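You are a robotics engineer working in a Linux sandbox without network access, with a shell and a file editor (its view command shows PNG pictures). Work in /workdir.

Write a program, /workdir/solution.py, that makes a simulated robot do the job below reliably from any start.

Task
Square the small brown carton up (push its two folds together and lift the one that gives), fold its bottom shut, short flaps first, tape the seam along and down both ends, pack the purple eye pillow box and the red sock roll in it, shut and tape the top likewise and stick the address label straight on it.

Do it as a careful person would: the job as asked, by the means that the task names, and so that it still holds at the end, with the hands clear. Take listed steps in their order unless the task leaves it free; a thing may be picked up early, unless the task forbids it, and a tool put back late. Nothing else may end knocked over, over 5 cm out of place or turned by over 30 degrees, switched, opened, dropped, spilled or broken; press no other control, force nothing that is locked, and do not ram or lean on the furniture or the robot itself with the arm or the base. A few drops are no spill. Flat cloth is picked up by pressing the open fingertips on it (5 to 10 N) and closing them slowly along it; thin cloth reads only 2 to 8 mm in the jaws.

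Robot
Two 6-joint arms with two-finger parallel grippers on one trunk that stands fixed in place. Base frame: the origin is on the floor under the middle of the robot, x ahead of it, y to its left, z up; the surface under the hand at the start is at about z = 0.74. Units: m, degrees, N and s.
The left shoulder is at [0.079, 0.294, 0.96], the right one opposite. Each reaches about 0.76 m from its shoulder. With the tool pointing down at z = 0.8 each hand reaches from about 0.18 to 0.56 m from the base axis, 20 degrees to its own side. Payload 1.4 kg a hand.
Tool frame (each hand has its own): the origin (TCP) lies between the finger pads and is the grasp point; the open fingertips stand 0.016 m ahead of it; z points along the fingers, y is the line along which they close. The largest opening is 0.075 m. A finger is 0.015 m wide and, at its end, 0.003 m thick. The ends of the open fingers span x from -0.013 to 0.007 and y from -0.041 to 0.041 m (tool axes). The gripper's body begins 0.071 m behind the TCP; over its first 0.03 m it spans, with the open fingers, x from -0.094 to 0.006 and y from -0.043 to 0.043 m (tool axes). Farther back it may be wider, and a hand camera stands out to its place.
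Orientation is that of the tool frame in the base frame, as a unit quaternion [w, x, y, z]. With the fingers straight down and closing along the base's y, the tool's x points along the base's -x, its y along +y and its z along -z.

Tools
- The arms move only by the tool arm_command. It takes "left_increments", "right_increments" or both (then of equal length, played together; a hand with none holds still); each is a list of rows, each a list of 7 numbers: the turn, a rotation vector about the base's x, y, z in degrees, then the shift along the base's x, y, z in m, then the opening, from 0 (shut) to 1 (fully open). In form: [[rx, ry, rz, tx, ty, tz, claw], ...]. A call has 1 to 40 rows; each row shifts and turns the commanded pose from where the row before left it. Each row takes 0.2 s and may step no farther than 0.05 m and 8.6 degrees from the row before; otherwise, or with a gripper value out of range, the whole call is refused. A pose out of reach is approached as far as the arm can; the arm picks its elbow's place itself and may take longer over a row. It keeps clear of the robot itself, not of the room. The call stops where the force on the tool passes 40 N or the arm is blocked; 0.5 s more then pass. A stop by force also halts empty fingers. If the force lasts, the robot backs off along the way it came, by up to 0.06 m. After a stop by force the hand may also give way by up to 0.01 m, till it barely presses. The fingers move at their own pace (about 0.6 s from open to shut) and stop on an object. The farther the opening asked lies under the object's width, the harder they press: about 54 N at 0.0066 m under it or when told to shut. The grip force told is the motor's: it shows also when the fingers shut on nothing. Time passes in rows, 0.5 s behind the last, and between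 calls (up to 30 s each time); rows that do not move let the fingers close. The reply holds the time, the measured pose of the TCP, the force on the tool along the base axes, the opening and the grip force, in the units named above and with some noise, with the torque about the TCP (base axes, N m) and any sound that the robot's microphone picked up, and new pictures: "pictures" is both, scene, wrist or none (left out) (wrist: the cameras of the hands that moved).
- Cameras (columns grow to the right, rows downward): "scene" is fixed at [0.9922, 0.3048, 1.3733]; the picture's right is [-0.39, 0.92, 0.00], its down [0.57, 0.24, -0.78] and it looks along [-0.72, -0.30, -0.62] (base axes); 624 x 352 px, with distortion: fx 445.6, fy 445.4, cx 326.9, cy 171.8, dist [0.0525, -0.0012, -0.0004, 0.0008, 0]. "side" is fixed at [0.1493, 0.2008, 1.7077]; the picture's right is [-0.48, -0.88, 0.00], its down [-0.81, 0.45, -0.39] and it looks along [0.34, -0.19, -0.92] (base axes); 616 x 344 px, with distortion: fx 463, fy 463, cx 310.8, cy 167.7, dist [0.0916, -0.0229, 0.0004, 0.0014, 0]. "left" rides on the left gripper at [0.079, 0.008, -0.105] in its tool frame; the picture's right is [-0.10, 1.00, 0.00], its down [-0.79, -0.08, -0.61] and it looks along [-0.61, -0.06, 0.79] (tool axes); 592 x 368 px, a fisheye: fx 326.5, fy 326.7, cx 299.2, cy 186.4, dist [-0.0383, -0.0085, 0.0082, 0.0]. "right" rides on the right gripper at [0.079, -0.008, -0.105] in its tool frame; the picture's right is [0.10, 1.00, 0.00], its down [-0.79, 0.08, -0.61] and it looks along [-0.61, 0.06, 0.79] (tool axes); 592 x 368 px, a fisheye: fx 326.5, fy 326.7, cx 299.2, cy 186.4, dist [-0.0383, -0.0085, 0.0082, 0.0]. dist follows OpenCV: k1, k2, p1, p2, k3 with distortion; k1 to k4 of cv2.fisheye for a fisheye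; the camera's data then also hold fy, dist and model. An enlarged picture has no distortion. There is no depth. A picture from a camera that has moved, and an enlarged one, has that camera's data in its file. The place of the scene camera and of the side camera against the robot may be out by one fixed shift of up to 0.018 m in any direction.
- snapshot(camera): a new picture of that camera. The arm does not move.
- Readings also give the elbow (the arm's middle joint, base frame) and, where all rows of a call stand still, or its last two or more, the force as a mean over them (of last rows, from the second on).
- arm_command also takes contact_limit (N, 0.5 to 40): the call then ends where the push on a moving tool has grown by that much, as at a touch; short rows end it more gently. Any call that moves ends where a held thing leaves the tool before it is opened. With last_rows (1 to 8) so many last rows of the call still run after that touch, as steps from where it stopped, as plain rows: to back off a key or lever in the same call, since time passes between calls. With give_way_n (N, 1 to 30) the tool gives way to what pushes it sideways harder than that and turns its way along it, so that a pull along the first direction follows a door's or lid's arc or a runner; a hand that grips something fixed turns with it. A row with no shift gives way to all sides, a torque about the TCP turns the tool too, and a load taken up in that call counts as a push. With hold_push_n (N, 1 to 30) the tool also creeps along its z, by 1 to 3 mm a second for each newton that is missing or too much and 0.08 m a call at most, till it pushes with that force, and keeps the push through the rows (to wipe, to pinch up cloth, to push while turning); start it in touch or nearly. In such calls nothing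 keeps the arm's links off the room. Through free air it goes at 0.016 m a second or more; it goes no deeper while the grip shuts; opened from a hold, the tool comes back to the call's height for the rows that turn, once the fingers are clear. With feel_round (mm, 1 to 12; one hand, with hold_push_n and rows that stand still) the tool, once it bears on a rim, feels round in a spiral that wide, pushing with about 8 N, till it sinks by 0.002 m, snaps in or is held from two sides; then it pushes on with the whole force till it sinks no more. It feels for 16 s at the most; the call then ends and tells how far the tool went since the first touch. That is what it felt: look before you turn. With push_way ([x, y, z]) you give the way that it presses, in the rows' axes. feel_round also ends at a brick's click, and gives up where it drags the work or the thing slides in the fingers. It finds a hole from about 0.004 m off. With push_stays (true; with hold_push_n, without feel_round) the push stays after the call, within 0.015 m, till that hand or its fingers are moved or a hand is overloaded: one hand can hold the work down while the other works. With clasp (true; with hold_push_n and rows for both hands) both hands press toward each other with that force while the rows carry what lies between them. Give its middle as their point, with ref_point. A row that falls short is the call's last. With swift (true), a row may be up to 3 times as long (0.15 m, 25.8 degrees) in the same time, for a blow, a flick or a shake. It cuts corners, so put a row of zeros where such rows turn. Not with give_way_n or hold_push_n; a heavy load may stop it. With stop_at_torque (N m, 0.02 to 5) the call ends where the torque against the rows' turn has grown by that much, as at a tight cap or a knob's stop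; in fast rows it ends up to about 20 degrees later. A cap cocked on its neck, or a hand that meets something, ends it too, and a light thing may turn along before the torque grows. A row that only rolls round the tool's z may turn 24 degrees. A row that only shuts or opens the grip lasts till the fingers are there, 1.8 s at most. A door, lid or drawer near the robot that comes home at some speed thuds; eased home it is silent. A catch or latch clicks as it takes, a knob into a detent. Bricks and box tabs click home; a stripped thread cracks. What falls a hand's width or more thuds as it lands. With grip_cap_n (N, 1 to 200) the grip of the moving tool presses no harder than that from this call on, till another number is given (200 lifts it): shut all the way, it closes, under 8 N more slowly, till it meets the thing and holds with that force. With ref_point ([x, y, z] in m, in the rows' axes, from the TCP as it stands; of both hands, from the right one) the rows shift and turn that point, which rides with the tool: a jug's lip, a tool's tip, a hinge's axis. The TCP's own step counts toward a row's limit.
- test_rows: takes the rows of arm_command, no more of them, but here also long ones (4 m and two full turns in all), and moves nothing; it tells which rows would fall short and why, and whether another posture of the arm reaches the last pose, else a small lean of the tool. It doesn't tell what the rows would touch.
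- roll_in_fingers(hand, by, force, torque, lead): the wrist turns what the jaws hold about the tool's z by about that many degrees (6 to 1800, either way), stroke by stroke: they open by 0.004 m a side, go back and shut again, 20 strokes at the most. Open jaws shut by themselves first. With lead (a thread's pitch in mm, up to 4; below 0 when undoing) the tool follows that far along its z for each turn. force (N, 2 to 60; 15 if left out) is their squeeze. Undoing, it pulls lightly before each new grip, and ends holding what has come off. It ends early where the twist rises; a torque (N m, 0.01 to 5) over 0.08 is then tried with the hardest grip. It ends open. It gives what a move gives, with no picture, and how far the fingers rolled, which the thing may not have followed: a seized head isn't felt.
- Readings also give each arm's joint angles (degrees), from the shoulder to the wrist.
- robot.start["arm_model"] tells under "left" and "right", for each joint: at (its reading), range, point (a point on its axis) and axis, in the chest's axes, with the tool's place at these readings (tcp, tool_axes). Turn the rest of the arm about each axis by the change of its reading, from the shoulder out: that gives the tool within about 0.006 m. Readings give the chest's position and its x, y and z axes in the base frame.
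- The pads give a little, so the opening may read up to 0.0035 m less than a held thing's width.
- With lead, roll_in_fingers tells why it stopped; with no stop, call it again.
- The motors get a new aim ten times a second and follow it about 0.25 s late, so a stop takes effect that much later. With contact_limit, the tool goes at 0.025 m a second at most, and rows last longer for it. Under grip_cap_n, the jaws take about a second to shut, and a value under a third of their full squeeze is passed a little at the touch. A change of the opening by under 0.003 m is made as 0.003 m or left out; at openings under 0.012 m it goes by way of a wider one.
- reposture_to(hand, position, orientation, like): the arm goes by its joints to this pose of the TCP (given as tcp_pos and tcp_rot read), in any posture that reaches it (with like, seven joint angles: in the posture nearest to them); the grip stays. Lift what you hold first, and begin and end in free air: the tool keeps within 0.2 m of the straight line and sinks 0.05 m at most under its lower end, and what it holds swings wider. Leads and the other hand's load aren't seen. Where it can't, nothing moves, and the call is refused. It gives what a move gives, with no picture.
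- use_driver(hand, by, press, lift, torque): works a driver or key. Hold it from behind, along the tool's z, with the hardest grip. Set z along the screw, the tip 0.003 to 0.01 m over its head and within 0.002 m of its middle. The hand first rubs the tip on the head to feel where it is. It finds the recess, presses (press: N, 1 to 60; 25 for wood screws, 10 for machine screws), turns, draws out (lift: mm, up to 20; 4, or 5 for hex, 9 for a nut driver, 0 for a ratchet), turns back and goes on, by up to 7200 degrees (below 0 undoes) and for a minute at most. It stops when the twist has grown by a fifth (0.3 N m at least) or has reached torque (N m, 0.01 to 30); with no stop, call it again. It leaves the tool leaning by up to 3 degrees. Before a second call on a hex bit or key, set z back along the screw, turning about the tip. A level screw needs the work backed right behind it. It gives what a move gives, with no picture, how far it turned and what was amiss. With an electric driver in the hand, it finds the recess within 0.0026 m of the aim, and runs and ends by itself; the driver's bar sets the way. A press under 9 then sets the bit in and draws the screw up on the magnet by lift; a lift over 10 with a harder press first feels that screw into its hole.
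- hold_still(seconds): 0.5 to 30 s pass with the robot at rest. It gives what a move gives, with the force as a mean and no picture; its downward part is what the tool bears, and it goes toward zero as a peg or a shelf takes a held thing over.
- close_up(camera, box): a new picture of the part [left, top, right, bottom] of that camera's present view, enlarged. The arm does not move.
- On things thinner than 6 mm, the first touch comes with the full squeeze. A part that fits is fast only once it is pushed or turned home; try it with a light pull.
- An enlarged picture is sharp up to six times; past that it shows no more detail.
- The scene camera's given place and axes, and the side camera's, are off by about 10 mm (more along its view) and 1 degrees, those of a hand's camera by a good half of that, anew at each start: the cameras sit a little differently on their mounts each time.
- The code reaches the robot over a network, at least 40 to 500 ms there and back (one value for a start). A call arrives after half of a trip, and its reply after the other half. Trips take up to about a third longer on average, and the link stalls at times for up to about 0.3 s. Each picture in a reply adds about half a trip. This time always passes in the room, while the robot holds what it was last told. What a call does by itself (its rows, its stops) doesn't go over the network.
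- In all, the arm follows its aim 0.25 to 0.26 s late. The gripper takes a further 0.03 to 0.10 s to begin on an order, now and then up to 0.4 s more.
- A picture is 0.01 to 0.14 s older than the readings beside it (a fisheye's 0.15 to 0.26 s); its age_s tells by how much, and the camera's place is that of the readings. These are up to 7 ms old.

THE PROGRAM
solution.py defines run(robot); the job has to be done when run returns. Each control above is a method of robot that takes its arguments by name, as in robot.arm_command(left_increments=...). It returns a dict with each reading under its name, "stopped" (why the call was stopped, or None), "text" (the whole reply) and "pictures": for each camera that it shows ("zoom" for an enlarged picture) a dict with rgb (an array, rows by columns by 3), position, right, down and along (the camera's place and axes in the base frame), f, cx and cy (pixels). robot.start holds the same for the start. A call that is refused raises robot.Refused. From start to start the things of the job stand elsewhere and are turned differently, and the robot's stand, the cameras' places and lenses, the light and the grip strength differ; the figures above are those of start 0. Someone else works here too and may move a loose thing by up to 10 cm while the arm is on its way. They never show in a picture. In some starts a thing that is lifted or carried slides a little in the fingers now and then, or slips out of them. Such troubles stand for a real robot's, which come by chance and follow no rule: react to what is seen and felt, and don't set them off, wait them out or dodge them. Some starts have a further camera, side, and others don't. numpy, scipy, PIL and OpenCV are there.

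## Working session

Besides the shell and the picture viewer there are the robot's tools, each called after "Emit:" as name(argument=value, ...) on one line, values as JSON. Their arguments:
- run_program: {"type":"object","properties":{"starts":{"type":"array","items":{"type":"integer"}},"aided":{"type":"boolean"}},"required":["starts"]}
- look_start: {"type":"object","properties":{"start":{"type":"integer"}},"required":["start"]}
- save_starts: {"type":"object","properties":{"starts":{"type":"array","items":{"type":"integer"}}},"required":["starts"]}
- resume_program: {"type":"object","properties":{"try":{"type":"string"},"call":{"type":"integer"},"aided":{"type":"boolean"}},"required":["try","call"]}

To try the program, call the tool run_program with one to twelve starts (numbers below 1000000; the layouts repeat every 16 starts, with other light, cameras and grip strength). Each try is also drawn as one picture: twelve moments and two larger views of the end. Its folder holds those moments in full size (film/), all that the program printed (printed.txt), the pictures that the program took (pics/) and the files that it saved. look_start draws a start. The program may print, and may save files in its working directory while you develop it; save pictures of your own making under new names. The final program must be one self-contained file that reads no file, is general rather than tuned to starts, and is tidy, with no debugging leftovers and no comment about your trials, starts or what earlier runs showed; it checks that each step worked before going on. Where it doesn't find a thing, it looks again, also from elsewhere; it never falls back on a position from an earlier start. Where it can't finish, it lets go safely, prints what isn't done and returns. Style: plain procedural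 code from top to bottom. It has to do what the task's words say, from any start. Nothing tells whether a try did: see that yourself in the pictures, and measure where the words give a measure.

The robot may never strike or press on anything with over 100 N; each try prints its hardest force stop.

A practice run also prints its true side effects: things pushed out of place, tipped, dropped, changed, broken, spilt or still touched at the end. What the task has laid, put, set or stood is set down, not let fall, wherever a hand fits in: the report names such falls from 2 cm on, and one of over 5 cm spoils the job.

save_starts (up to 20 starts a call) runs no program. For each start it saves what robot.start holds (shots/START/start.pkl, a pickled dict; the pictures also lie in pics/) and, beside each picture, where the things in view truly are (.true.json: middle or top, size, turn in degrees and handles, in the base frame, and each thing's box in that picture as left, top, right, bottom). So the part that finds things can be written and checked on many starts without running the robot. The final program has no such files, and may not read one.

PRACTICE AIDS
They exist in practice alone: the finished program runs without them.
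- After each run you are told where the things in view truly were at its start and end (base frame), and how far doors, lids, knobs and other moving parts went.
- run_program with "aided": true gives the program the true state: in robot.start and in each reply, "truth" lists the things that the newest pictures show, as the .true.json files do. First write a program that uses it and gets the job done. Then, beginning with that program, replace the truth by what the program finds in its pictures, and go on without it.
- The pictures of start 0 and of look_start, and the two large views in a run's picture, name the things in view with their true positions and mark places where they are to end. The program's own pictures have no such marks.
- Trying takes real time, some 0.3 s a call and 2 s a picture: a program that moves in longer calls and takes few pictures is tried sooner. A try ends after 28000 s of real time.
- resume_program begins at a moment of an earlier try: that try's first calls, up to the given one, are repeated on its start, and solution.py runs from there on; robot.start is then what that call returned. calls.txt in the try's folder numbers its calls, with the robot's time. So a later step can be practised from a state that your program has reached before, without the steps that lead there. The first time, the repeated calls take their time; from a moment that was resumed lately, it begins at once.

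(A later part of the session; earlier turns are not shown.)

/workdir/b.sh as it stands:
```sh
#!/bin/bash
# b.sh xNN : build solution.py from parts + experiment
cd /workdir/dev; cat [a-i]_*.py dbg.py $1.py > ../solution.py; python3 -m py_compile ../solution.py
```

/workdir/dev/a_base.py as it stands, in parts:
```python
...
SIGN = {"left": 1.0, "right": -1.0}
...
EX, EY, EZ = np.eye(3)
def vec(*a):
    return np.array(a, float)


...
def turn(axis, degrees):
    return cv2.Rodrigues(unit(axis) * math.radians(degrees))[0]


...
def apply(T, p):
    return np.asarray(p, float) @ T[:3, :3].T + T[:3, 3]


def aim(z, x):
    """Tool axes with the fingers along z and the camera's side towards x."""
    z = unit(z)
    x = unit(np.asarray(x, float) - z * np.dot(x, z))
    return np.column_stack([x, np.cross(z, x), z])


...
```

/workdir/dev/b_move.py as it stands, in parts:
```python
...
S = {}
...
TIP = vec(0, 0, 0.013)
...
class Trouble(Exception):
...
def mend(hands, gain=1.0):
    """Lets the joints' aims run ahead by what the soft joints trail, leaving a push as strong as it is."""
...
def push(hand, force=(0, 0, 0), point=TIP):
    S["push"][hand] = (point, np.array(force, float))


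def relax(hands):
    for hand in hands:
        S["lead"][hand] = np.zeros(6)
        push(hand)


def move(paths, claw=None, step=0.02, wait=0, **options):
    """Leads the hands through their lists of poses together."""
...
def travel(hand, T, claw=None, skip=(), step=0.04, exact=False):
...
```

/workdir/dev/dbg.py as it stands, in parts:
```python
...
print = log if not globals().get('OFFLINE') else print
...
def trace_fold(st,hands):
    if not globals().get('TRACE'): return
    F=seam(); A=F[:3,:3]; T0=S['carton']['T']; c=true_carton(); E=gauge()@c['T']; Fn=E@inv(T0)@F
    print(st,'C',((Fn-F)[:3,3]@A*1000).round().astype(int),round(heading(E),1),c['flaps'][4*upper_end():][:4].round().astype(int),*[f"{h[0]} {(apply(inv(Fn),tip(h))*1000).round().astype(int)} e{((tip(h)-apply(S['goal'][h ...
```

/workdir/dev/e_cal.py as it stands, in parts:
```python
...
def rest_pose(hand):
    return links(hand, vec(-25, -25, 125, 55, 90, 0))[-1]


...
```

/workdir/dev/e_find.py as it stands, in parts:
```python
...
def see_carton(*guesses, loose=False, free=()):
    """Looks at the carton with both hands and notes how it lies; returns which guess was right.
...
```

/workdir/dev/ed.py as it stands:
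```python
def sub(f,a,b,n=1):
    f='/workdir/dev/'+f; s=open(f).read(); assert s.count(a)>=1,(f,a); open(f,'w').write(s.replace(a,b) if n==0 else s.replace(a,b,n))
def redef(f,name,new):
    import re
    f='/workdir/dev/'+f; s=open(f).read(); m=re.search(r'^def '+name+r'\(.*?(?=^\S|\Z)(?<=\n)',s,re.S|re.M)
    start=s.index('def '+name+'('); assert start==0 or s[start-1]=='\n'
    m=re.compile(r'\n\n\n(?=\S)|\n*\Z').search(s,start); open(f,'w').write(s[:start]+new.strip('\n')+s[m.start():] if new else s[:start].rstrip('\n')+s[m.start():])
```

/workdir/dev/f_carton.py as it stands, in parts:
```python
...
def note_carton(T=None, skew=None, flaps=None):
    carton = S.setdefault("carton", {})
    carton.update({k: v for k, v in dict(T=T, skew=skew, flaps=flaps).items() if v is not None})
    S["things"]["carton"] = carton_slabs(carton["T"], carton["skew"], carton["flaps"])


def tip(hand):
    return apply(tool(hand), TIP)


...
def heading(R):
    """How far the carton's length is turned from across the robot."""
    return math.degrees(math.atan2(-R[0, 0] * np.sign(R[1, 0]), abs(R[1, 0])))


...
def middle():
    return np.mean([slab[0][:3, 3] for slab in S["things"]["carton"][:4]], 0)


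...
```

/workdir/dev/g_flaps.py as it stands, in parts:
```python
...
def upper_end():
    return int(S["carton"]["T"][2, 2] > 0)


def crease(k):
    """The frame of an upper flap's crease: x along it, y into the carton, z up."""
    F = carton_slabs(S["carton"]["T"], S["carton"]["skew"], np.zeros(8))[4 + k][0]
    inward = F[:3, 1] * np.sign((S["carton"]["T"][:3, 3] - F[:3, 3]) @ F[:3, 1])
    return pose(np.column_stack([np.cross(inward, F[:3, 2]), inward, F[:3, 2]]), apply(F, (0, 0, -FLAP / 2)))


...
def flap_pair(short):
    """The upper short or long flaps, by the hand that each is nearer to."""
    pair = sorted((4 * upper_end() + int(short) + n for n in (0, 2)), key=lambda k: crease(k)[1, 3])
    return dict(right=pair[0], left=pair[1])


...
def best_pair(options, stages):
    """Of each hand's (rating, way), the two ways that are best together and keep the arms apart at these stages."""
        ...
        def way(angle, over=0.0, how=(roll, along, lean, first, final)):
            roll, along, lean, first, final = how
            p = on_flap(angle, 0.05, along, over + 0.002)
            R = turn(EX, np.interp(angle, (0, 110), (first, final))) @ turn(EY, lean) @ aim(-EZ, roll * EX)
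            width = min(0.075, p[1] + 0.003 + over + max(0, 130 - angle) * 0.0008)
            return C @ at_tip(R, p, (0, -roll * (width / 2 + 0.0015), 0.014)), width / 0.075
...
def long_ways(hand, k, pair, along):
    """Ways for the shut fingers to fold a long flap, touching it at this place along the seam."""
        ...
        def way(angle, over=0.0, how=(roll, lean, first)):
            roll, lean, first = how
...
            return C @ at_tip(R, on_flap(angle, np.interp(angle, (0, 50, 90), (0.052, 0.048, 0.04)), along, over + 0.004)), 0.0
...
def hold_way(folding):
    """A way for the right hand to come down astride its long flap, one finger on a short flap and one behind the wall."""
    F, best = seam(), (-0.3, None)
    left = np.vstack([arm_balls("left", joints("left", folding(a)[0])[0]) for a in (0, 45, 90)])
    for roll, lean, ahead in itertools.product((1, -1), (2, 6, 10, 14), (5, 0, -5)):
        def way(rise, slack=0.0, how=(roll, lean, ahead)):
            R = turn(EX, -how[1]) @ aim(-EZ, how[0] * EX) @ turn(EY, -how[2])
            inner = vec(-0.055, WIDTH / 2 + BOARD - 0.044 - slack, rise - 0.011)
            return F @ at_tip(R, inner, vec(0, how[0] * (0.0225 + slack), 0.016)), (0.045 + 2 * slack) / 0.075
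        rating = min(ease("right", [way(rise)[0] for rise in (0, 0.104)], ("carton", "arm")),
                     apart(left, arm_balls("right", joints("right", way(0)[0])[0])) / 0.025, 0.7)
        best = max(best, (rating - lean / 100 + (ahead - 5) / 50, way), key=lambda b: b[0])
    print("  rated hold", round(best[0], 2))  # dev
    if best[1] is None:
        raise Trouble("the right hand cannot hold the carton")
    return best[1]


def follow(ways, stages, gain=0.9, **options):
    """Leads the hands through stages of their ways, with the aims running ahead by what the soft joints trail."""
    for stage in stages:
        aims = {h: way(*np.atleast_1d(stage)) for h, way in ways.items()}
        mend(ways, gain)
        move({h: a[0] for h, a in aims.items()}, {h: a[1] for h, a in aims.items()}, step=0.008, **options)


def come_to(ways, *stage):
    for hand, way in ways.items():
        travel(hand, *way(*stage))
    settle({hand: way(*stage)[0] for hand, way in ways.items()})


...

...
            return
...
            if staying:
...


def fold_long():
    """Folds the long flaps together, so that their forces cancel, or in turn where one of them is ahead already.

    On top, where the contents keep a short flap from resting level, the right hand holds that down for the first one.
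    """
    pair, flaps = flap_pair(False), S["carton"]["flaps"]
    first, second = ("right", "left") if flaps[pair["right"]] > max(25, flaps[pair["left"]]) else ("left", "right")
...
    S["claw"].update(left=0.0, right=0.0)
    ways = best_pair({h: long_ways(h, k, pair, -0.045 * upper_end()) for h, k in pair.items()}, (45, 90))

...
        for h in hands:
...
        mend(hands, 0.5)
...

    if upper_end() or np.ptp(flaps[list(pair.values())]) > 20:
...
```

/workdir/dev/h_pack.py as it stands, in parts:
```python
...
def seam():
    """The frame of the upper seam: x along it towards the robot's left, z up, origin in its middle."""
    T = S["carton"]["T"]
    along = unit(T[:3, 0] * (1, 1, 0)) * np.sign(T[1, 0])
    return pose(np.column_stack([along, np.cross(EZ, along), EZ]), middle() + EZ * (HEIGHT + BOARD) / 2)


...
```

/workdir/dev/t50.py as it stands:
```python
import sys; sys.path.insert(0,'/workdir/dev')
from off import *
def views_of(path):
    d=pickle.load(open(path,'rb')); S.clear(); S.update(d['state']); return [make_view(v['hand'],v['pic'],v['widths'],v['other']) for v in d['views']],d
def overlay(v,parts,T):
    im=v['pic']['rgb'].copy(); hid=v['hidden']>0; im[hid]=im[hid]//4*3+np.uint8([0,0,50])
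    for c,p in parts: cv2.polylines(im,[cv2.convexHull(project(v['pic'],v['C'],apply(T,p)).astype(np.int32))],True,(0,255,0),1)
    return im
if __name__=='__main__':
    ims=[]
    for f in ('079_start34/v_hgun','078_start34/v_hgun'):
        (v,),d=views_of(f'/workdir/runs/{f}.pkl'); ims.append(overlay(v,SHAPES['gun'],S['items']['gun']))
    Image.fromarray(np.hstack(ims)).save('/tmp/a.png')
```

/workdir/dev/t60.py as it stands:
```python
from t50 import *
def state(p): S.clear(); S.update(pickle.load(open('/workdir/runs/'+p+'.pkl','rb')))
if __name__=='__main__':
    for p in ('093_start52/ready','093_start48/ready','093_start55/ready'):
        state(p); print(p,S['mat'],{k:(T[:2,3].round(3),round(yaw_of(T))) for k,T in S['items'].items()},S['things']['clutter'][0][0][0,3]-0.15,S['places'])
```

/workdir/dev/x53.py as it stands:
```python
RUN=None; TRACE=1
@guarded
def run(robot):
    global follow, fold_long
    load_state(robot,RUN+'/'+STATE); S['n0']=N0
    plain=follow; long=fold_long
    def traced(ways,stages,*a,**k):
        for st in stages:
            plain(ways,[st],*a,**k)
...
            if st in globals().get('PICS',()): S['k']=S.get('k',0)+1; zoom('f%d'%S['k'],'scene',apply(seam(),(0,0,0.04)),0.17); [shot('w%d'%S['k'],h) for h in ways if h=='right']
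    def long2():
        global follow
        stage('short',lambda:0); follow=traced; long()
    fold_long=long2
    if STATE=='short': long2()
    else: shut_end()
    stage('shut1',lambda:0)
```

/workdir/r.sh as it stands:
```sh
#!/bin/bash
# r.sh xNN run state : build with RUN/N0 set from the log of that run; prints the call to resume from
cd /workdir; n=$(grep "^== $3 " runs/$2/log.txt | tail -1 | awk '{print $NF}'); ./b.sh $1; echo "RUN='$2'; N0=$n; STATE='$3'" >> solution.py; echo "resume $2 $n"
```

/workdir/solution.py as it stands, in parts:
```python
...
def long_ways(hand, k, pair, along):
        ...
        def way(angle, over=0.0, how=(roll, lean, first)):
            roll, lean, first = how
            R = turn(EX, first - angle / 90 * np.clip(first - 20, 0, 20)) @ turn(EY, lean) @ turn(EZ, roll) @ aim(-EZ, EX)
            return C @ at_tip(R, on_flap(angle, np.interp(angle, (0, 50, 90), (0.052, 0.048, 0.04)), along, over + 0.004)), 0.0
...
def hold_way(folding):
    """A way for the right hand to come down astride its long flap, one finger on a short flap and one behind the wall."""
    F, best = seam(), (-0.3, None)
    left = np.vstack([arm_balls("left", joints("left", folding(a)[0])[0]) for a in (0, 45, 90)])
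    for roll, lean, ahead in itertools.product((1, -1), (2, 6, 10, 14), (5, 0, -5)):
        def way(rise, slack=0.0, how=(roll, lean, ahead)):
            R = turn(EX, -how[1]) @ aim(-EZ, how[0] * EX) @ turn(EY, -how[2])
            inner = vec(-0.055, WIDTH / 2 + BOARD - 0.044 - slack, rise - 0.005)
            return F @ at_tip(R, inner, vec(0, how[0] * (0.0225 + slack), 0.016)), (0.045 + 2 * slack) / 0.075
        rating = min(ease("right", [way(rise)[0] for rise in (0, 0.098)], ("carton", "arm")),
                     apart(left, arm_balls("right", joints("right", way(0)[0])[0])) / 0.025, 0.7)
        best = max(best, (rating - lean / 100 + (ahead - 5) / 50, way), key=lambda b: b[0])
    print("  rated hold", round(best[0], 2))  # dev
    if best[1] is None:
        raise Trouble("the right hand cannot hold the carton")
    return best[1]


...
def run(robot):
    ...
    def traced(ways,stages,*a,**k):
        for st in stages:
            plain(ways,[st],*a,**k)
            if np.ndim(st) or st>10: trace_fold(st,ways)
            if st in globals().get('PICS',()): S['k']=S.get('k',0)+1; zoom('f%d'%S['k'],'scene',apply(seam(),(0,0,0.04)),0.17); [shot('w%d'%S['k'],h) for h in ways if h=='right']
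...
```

View /workdir/m.png

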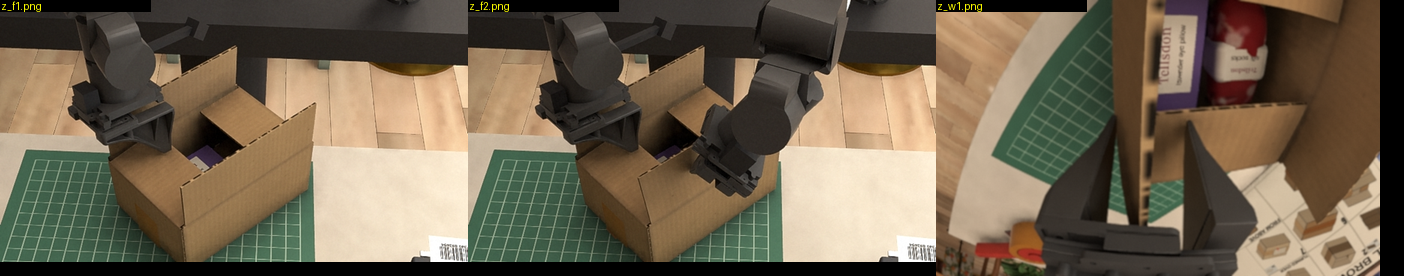

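```bash
cd /workdir/dev && python3 - <<'E'
from ed import *
redef('g_flaps.py','fold_long','''def turn_flaps(ways, staying=None):
    """Turns long flaps down with a force that grows with the lag; a staying hand, with its own push, takes it up sideways."""
    frames, forces, angle = {h: crease(flap_pair(False)[h])[:3, :3] for h in ways}, dict.fromkeys(ways, 0.0), 0
    own = staying and S["push"][staying]
    for _ in range(24):
        lags = {h: (apply(S["goal"][h], TIP) - tip(h)) @ frames[h] @ turn(EX, -angle) @ EY * (angle > 0) for h in ways}
        if angle == 90 and max(lags.values()) < 0.003:
            return
        onward = max(lags.values()) < 0.009
        angle = min(90, angle + 9 * onward)
        for h in ways:
            forces[h] = np.clip(forces[h] + 130 * lags[h] + 3 * onward * (angle < 20), 1, 15)
            push(h, forces[h] * frames[h] @ turn(EX, 4 - angle) @ EY)
            if staying:
                push(staying, own[1] - S["push"][h][1] * (1, 1, 0), own[0])
        move({h: S["goal"][h] for h in [staying] if h} | {h: way(angle)[0] for h, way in ways.items()}, step=0.008)
        mend(SIGN if staying else ways, 0.5)
        trace_fold((angle, *np.round(list(forces.values()), 1).tolist()), SIGN if staying else ways)  # dev
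    if angle < 90:
        raise Trouble("a long flap jams")


def fold_long():
    """Folds the long flaps together, so that their forces cancel, or in turn where one of them is ahead already.

    On top, where the contents keep a short flap from resting level, the right hand holds that down for the first one.
    """
    pair, flaps = flap_pair(False), S["carton"]["flaps"]
    first, second = ("right", "left") if flaps[pair["right"]] > max(25, flaps[pair["left"]]) else ("left", "right")
    holder = "right" if upper_end() and first == "left" else None
    S["claw"].update(left=0.0, right=0.0)
    ways = best_pair({h: long_ways(h, k, pair, -0.045 * upper_end()) for h, k in pair.items()}, (45, 90))

    def press(hands, force, wait=0):
        for h in hands:
            push(h, -force * EZ)
        move({h: ways[h](90)[0] for h in hands}, wait=wait)
        mend(hands, 0.5)
        trace_fold(("press", force), hands)  # dev

    if upper_end() or np.ptp(flaps[list(pair.values())]) > 20:
        travel("left", rest_pose("left"))
        if holder:
            holding = {holder: hold_way(ways["left"])}
            come_to(holding, 0.104, 0.008)
            follow(holding, [(rise, 0.008) for rise in (0.075, 0.05, 0.03, 0.015, 0.006)] + [(0, 0.004), (0, 0)])
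            push(holder, point=vec(0, 0, -0.03))
        else:
            travel("right", rest_pose("right"))
        come_to({first: ways[first]}, 0, 0.02)
        follow({first: ways[first]}, [0])
        turn_flaps({first: ways[first]}, holder)
        flaps[[*flap_pair(True).values(), pair[first]]] = 90
        note_carton()
        press([first], 12)
        if holder:
            relax(holding)
            follow(holding, [(0.006, 0.008), (0.055, 0.008), (0.104, 0.008)], 0)
        come_to({second: ways[second]}, 0, 0.02)
        follow({second: ways[second]}, [0])
        press([first], 19)
        turn_flaps({second: ways[second]}, first)
    else:
        come_to(ways, 0, 0.02)
        follow(ways, [0])
        turn_flaps(ways)
    press(SIGN, 11, 8)
    press(SIGN, 0)
    relax(ways)
    move({h: way(70, 0.005)[0] for h, way in ways.items()})
    move({h: way(40, 0.02)[0] for h, way in ways.items()})
    flaps[[*flap_pair(True).values(), *pair.values()]] = 90, 90, 90 - S["spring"], 90 - S["spring"]
    note_carton()
    see_carton(loose=not upper_end(), free=list(pair.values()))
''')
sub('g_flaps.py','rise - 0.005)','rise - 0.011)')
sub('g_flaps.py','for rise in (0, 0.098)]','for rise in (0, 0.104)]')
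sub('g_flaps.py','R = turn(EX, first - angle / 90 * np.clip(first - 20, 0, 20)) @ turn(EY, lean) @ turn(EZ, roll) @ aim(-EZ, EX)',
 'R = turn(EX, np.interp(angle, (0, 90), (first, 12))) @ turn(EY, np.interp(angle, (30, 90), (lean, np.clip(lean, -18, 18)))) @ turn(EZ, roll) @ aim(-EZ, EX)')
E
sed -i 's/if np.ndim(st) or st>10: trace_fold(st,ways)/if st in (0,(0,0)): trace_fold(st,ways); print([(tool(h)[:3,2]@seam()[:3,:3]).round(1).tolist()+(tool(h)[:3,0]@seam()[:3,:3]).round(1).tolist() for h in ways])/' x53.py
cat > t71.py <<'E'
from t60 import *
import time
for p in ('098_start65/sock','098_start74/sock','098_start76/sock','098_start77/sock','098_start69/stood','098_start71/stood','098_start78/stood','098_start79/stood'):
    state(p); pair=flap_pair(False); S['claw'].update(left=0.0,right=0.0); A=seam()[:3,:3]
    try:
        ways=best_pair({h: long_ways(h, k, pair, -0.045 * upper_end()) for h, k in pair.items()}, (45, 90))
        print(p,middle().round(3),round(heading(S['carton']['T'])),{h:w.__defaults__[1] for h,w in ways.items()})
        if upper_end(): print(hold_way(ways['left']).__defaults__)
    except Trouble as e: print(p,e)
E
python3 t71.py 2>&1 | tr '\n' ' ' | sed 's/ 098/\n098/g'
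```

```text
  rated 0.97
098_start65/sock [0.422 0.016 0.792] 42 {'left': (60, 30, 25), 'right': (180, -30, 55)}   rated hold 0.6 (0.0, (1, 10, 5))   rated 0.97
098_start74/sock [0.422 0.012 0.792] 41 {'left': (60, 30, 25), 'right': (180, -30, 55)}   rated hold 0.64 (0.0, (1, 6, 5))   rated 0.97
098_start76/sock [0.434 0.01  0.792] 42 {'left': (60, 30, 25), 'right': (180, -30, 55)}   rated hold 0.6 (0.0, (1, 10, 5))   rated 0.97
098_start77/sock [0.423 0.009 0.792] 42 {'left': (60, 30, 25), 'right': (180, -30, 55)}   rated hold 0.6 (0.0, (1, 10, 5))   rated -0.3
098_start69/stood the hands cannot reach the flaps   rated -0.3
098_start71/stood the hands cannot reach the flaps   rated 0.32
098_start78/stood [ 0.421 -0.12   0.867] 41 {'left': (90, 30, 10), 'right': (180, 0, 55)}   rated -0.01
098_start79/stood [ 0.415 -0.098  0.867] 43 {'left': (120, 30, 25), 'right': (180, -15, 40)} 
```

```bash
cd /workdir/dev && python3 - <<'E'
from ed import *
sub('g_flaps.py','''R = turn(EX, np.interp(angle, (0, 90), (first, 12))) @ turn(EY, np.interp(angle, (30, 90), (lean, np.clip(lean, -18, 18)))) @ turn(EZ, roll) @ aim(-EZ, EX)''',
'''last = (12, np.clip(lean, -18, 18)) if upper_end() else (first - np.clip(first - 20, 0, 20), lean)
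            R = turn(EX, np.interp(angle, (0, 90), (first, last[0]))) @ turn(EY, np.interp(angle, (30, 90), (lean, last[1])))
            R = R @ turn(EZ, roll) @ aim(-EZ, EX)''')
sub('g_flaps.py','''            push(holder, point=vec(0, 0, -0.03))
''','')
sub('g_flaps.py','''own = staying and S["push"][staying]''','''own = staying and S["push"][staying][1]''')
sub('g_flaps.py','''push(staying, own[1] - S["push"][h][1] * (1, 1, 0), own[0])''','''push(staying, own - S["push"][h][1] * (1, 1, 0))''')
E
python3 t71.py 2>&1 | tr '\n' ' ' | sed 's/ 098/\n098/g' | tail -4; cd ..; ./r.sh x53 101_start65 short
```

```text
098_start69/stood [ 0.465 -0.129  0.867] 43 {'left': (330, 45, 55), 'right': (240, 0, 55)}   rated 0.73
098_start71/stood [ 0.462 -0.126  0.867] 43 {'left': (330, 45, 55), 'right': (240, 0, 55)}   rated 1.02
098_start78/stood [ 0.421 -0.12   0.867] 41 {'left': (90, 30, 25), 'right': (240, 0, 55)}   rated 1.03
098_start79/stood [ 0.415 -0.098  0.867] 43 {'left': (90, 30, 40), 'right': (180, 0, 55)} resume 101_start65 497
```

Emit:
resume_program(try="101_start65", call=497, aided=true)

```text
start 65: the program ran to its end; ended at 878 s after 109 calls; force stops 0; side effects: none; picture: runs/102_start65/film.png
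truly, at the start (base frame, m): small brown carton middle [0.478, -0.006, 0.742], turned -100.0 degrees; purple eye pillow box middle [0.428, 0.217, 0.758], turned 174.0 degrees; small brown carton inside top [0.434, 0.002, 0.818], turned -100.0 degrees; red sock roll middle [0.425, -0.303, 0.76], turned -84.0 degrees; address label middle [0.576, 0.331, 0.815], turned -94.0 degrees; small brown carton back bottom flap middle [0.364, -0.138, 0.751], turned to 0.0 degrees (shut 90.0, open 0.0); small brown carton left bottom flap middle [0.401, 0.043, 0.748], turned to 0.0 degrees (shut 90.0, open 0.0); small brown carton back wall middle [0.452, -0.154, 0.751], turned to 178.0 degrees (shut 90.0, open 0.0); small brown carton front bottom flap middle [0.391, 0.01, 0.742], turned to 0.0 degrees (shut 90.0, open 0.0); small brown carton left wall middle [0.484, 0.028, 0.748], turned to 2.0 degrees (shut 90.0, open 0.0); small brown carton back top flap middle [0.539, -0.169, 0.751], turned to 0.0 degrees (shut 90.0, open 0.0); small brown carton front top flap middle [0.566, -0.022, 0.742], turned to 0.0 degrees (shut 90.0, open 0.0); small brown carton left top flap middle [0.568, 0.013, 0.748], turned to 0.0 degrees (shut 90.0, open 0.0); label feeder middle [0.602, 0.329, 0.777], turned -94.0 degrees
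truly, at the end (base frame, m): small brown carton middle [0.516, 0.134, 0.792], turned -38.0 degrees; purple eye pillow box middle [0.473, 0.029, 0.765], turned 54.0 degrees; small brown carton inside top [0.469, 0.073, 0.748], turned -38.0 degrees; red sock roll middle [0.517, 0.078, 0.767], turned -123.0 degrees; address label middle [0.576, 0.331, 0.815], turned -94.0 degrees; small brown carton back top flap middle [0.43, 0.013, 0.881], turned to 8.0 degrees (shut 90.0, open 0.0); small brown carton left top flap middle [0.414, 0.118, 0.84], turned to 89.2 degrees (shut 90.0, open 0.0); small brown carton back wall middle [0.426, 0.009, 0.792], turned to 92.4 degrees (shut 90.0, open 0.0); small brown carton right top flap middle [0.528, 0.025, 0.841], turned to 87.2 degrees (shut 90.0, open 0.0); small brown carton front top flap middle [0.497, 0.109, 0.866], turned to 53.2 degrees (shut 90.0, open 0.0); small brown carton left wall middle [0.383, 0.14, 0.792], turned to 87.6 degrees (shut 90.0, open 0.0); small brown carton right wall middle [0.559, 0.002, 0.792], turned to 87.6 degrees (shut 90.0, open 0.0); small brown carton right bottom flap middle [0.528, 0.025, 0.745], turned to 89.7 degrees (shut 90.0, open 0.0); small brown carton left bottom flap middle [0.414, 0.118, 0.745], turned to 89.7 degrees (shut 90.0, open 0.0); small brown carton front bottom flap middle [0.493, 0.104, 0.742], turned to 90.0 degrees (shut 90.0, open 0.0); label feeder middle [0.602, 0.329, 0.777], turned -94.0 degrees
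truly, parts that move: small brown carton back bottom flap turns from 90 (shut) to 0 (open) degrees: 0 at the start, 0 to 90.2 on the way, 90 at the end; small brown carton left bottom flap turns from 90 (shut) to 0 (open) degrees: 0 at the start, 0 to 89.9 on the way, 89.7 at the end; small brown carton back wall turns from 90 (shut) to 0 (open) degrees: 178 at the start, 92.4 to 178 on the way, 92.4 at the end; small brown carton front bottom flap turns from 90 (shut) to 0 (open) degrees: 0 at the start, 0 to 90.2 on the way, 90 at the end; small brown carton left wall turns from 90 (shut) to 0 (open) degrees: 2 at the start, 2 to 87.6 on the way, 87.6 at the end; small brown carton back top flap turns from 90 (shut) to 0 (open) degrees: 0 at the start, -1.5 to 22.6 on the way, 8 at the end; small brown carton front top flap turns from 90 (shut) to 0 (open) degrees: 0 at the start, 0 to 90.3 on the way, 53.2 at the end; small brown carton left top flap turns from 90 (shut) to 0 (open) degrees: 0 at the start, 0 to 153 on the way, 89.2 at the end
```

```bash
cd /workdir; cat runs/102_start65/log.txt | cut -c1-170
```

```text
== short t 801 real 0 call 497
  rated 0.98
  rated hold 0.6
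(0, 0) C [-3 -8  0] 43.3 [ 0 89  4 86] r [-49  57  -4] e[ 1 -9  8]
[[-0.1, -0.2, -1.0, 1.0, -0.0, -0.1]]
0 C [-3 -8  0] 43.3 [ 1 89  4 86] l [-46 -83  45] e[-2 -9 -6]
[[-0.7, 0.4, -0.5, 0.6, 0.8, -0.2]]
(np.int64(9), 3.0) C [-3 -8  0] 43.3 [ 7 89  4 86] l [-46 -76  45] e[ -3 -11  -5] r [-49  57  -3] e[  1 -10   9]
(np.int64(9), 4.3) C [-3 -8  0] 43.3 [ 9 89  4 86] l [-45 -74  46] e[-2 -9 -4] r [-49  56  -3] e[  1 -10   8]
(np.int64(18), 8.3) C [-3 -8  0] 43.3 [30 89  5 86] l [-42 -52  51] e[1 6 3] r [-49  54  -3] e[  1 -12   9]
(np.int64(27), 7.7) C [-3 -8  0] 43.3 [41 89  6 87] l [-41 -38  49] e[ 1 12  4] r [-49  55  -4] e[  1 -11   8]
(np.int64(36), 6.6) C [-3 -8  0] 43.3 [48 89  6 87] l [-42 -33  44] e[ 1 11  2] r [-49  55  -4] e[  1 -11   7]
(np.int64(45), 5.6) C [-3 -8  0] 43.3 [53 89  6 87] l [-42 -30  39] e[0 8 2] r [-49  56  -5] e[  1 -10   7]
(np.int64(54), 5.1) C [-3 -8  0] 43.4 [61 89  6 87] l [-43 -25  32] e[-1  8  1] r [-49  56  -5] e[  2 -10   7]
(np.int64(63), 4.6) C [-3 -8  0] 43.4 [68 89  6 87] l [-43 -23  25] e[-1  7  1] r [-49  57  -5] e[  1 -10   7]
(np.int64(72), 4.3) C [-3 -8  0] 43.4 [77 89  6 88] l [-44 -21  15] e[-2  7 -2] r [-49  57  -5] e[  1 -10   7]
(np.int64(81), 3.8) C [-3 -8  0] 43.4 [82 90  6 89] l [-44 -23   9] e[-2  4 -1] r [-49  57  -5] e[ 1 -9  6]
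(90, 3.5) C [-3 -8  0] 43.4 [87 90  6 89] l [-45 -26   4] e[-2  2  0] r [-49  57  -5] e[ 1 -9  7]
('press', 12) C [-3 -8  0] 43.4 [90 90  6 90] l [-43 -27  -1] e[-1  0 -5]
0 C [-3 -8  0] 43.3 [90 90 -2 90] r [-38  94  47] e[ 2  2 -4]
[[-0.0, -0.8, -0.6, 1.0, -0.0, -0.0]]
('press', 19) C [-3 -8  0] 43.3 [90 90 -2 90] l [-43 -28  -2] e[ 0  0 -6]
(np.int64(9), 3.0) C [-3 -8  0] 43.3 [90 90  2 90] l [-42 -26  -2] e[ 0  1 -6] r [-40  79  55] e[ 0 -4  5]
(np.int64(18), 5.6) C [-3 -8  0] 43.3 [90 90  8 90] l [-43 -23  -2] e[ 0  5 -6] r [-40  74  47] e[ 1 -2 -2]
(np.int64(27), 5.3) C [-3 -8  0] 43.3 [90 90  9 90] l [-43 -24  -2] e[ 0  4 -6] r [-39  74  36] e[ 2  6 -9]
(np.int64(36), 5.4) C [-3 -8  0] 43.3 [90 90 11 90] l [-43 -25  -2] e[ 0  3 -6] r [-39  73  33] e[ 2 12 -8]
(np.int64(45), 6.0) C [-3 -8  0] 43.3 [90 90 14 90] l [-43 -26  -2] e[ 0  1 -6] r [-39  70  33] e[ 2 15 -4]
(np.int64(54), 7.0) C [-3 -8  0] 43.3 [90 90 22 90] l [-43 -25  -1] e[ 0  2 -6] r [-38  66  30] e[ 2 15 -1]
(np.int64(63), 8.0) C [-3 -8  0] 43.3 [90 90 18 90] l [-43 -26  -2] e[ 0  2 -6] r [-38  73  16] e[ 3 25 -8]
(np.int64(72), 8.6) C [-3 -8  0] 43.3 [90 90 18 90] l [-43 -27  -2] e[ 0  1 -6] r [-38  73  16] e[ 3 26 -2]
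(np.int64(81), 9.4) C [-3 -8  0] 43.3 [90 90 18 90] l [-43 -27  -2] e[ 0  0 -6] r [-37  72  15] e[ 3 27  5]
(90, 10.5) C [ -3 -20   0] 43.1 [90 90 10 90] l [-43 -25  -2] e[ 0 -8 -6] r [-39  80   3] e[ 2 23 -1]
('press', 11) C [ -4 -32   0] 44.3 [90 90  9 90] l [-43 -24   0] e[ -2 -22  -4] r [-39  78  -1] e[-1  7 -5]
('press', 0) C [ -2 -86   0] 51.8 [53 89  8 87] l [-41  39   6] e[ -4 -18   2] r [-35  88  20] e[ -6 -41  16]
20 see t 872 mid [0.477 0.078 0.792] hd 51.8 sk 90.0 sh 0.67 [72 90  6 90] | off [-7  6  0] 0.1 sk 88 [53 89  8 87]
21 see t 878 mid [0.483 0.072 0.792] hd 52.8 sk 90.0 sh 0.58 [51 90  9 90] | off [0 0 0] 0.9 sk 88 [53 89  8 87]
== shut1 t 878 real 0 call 606
```

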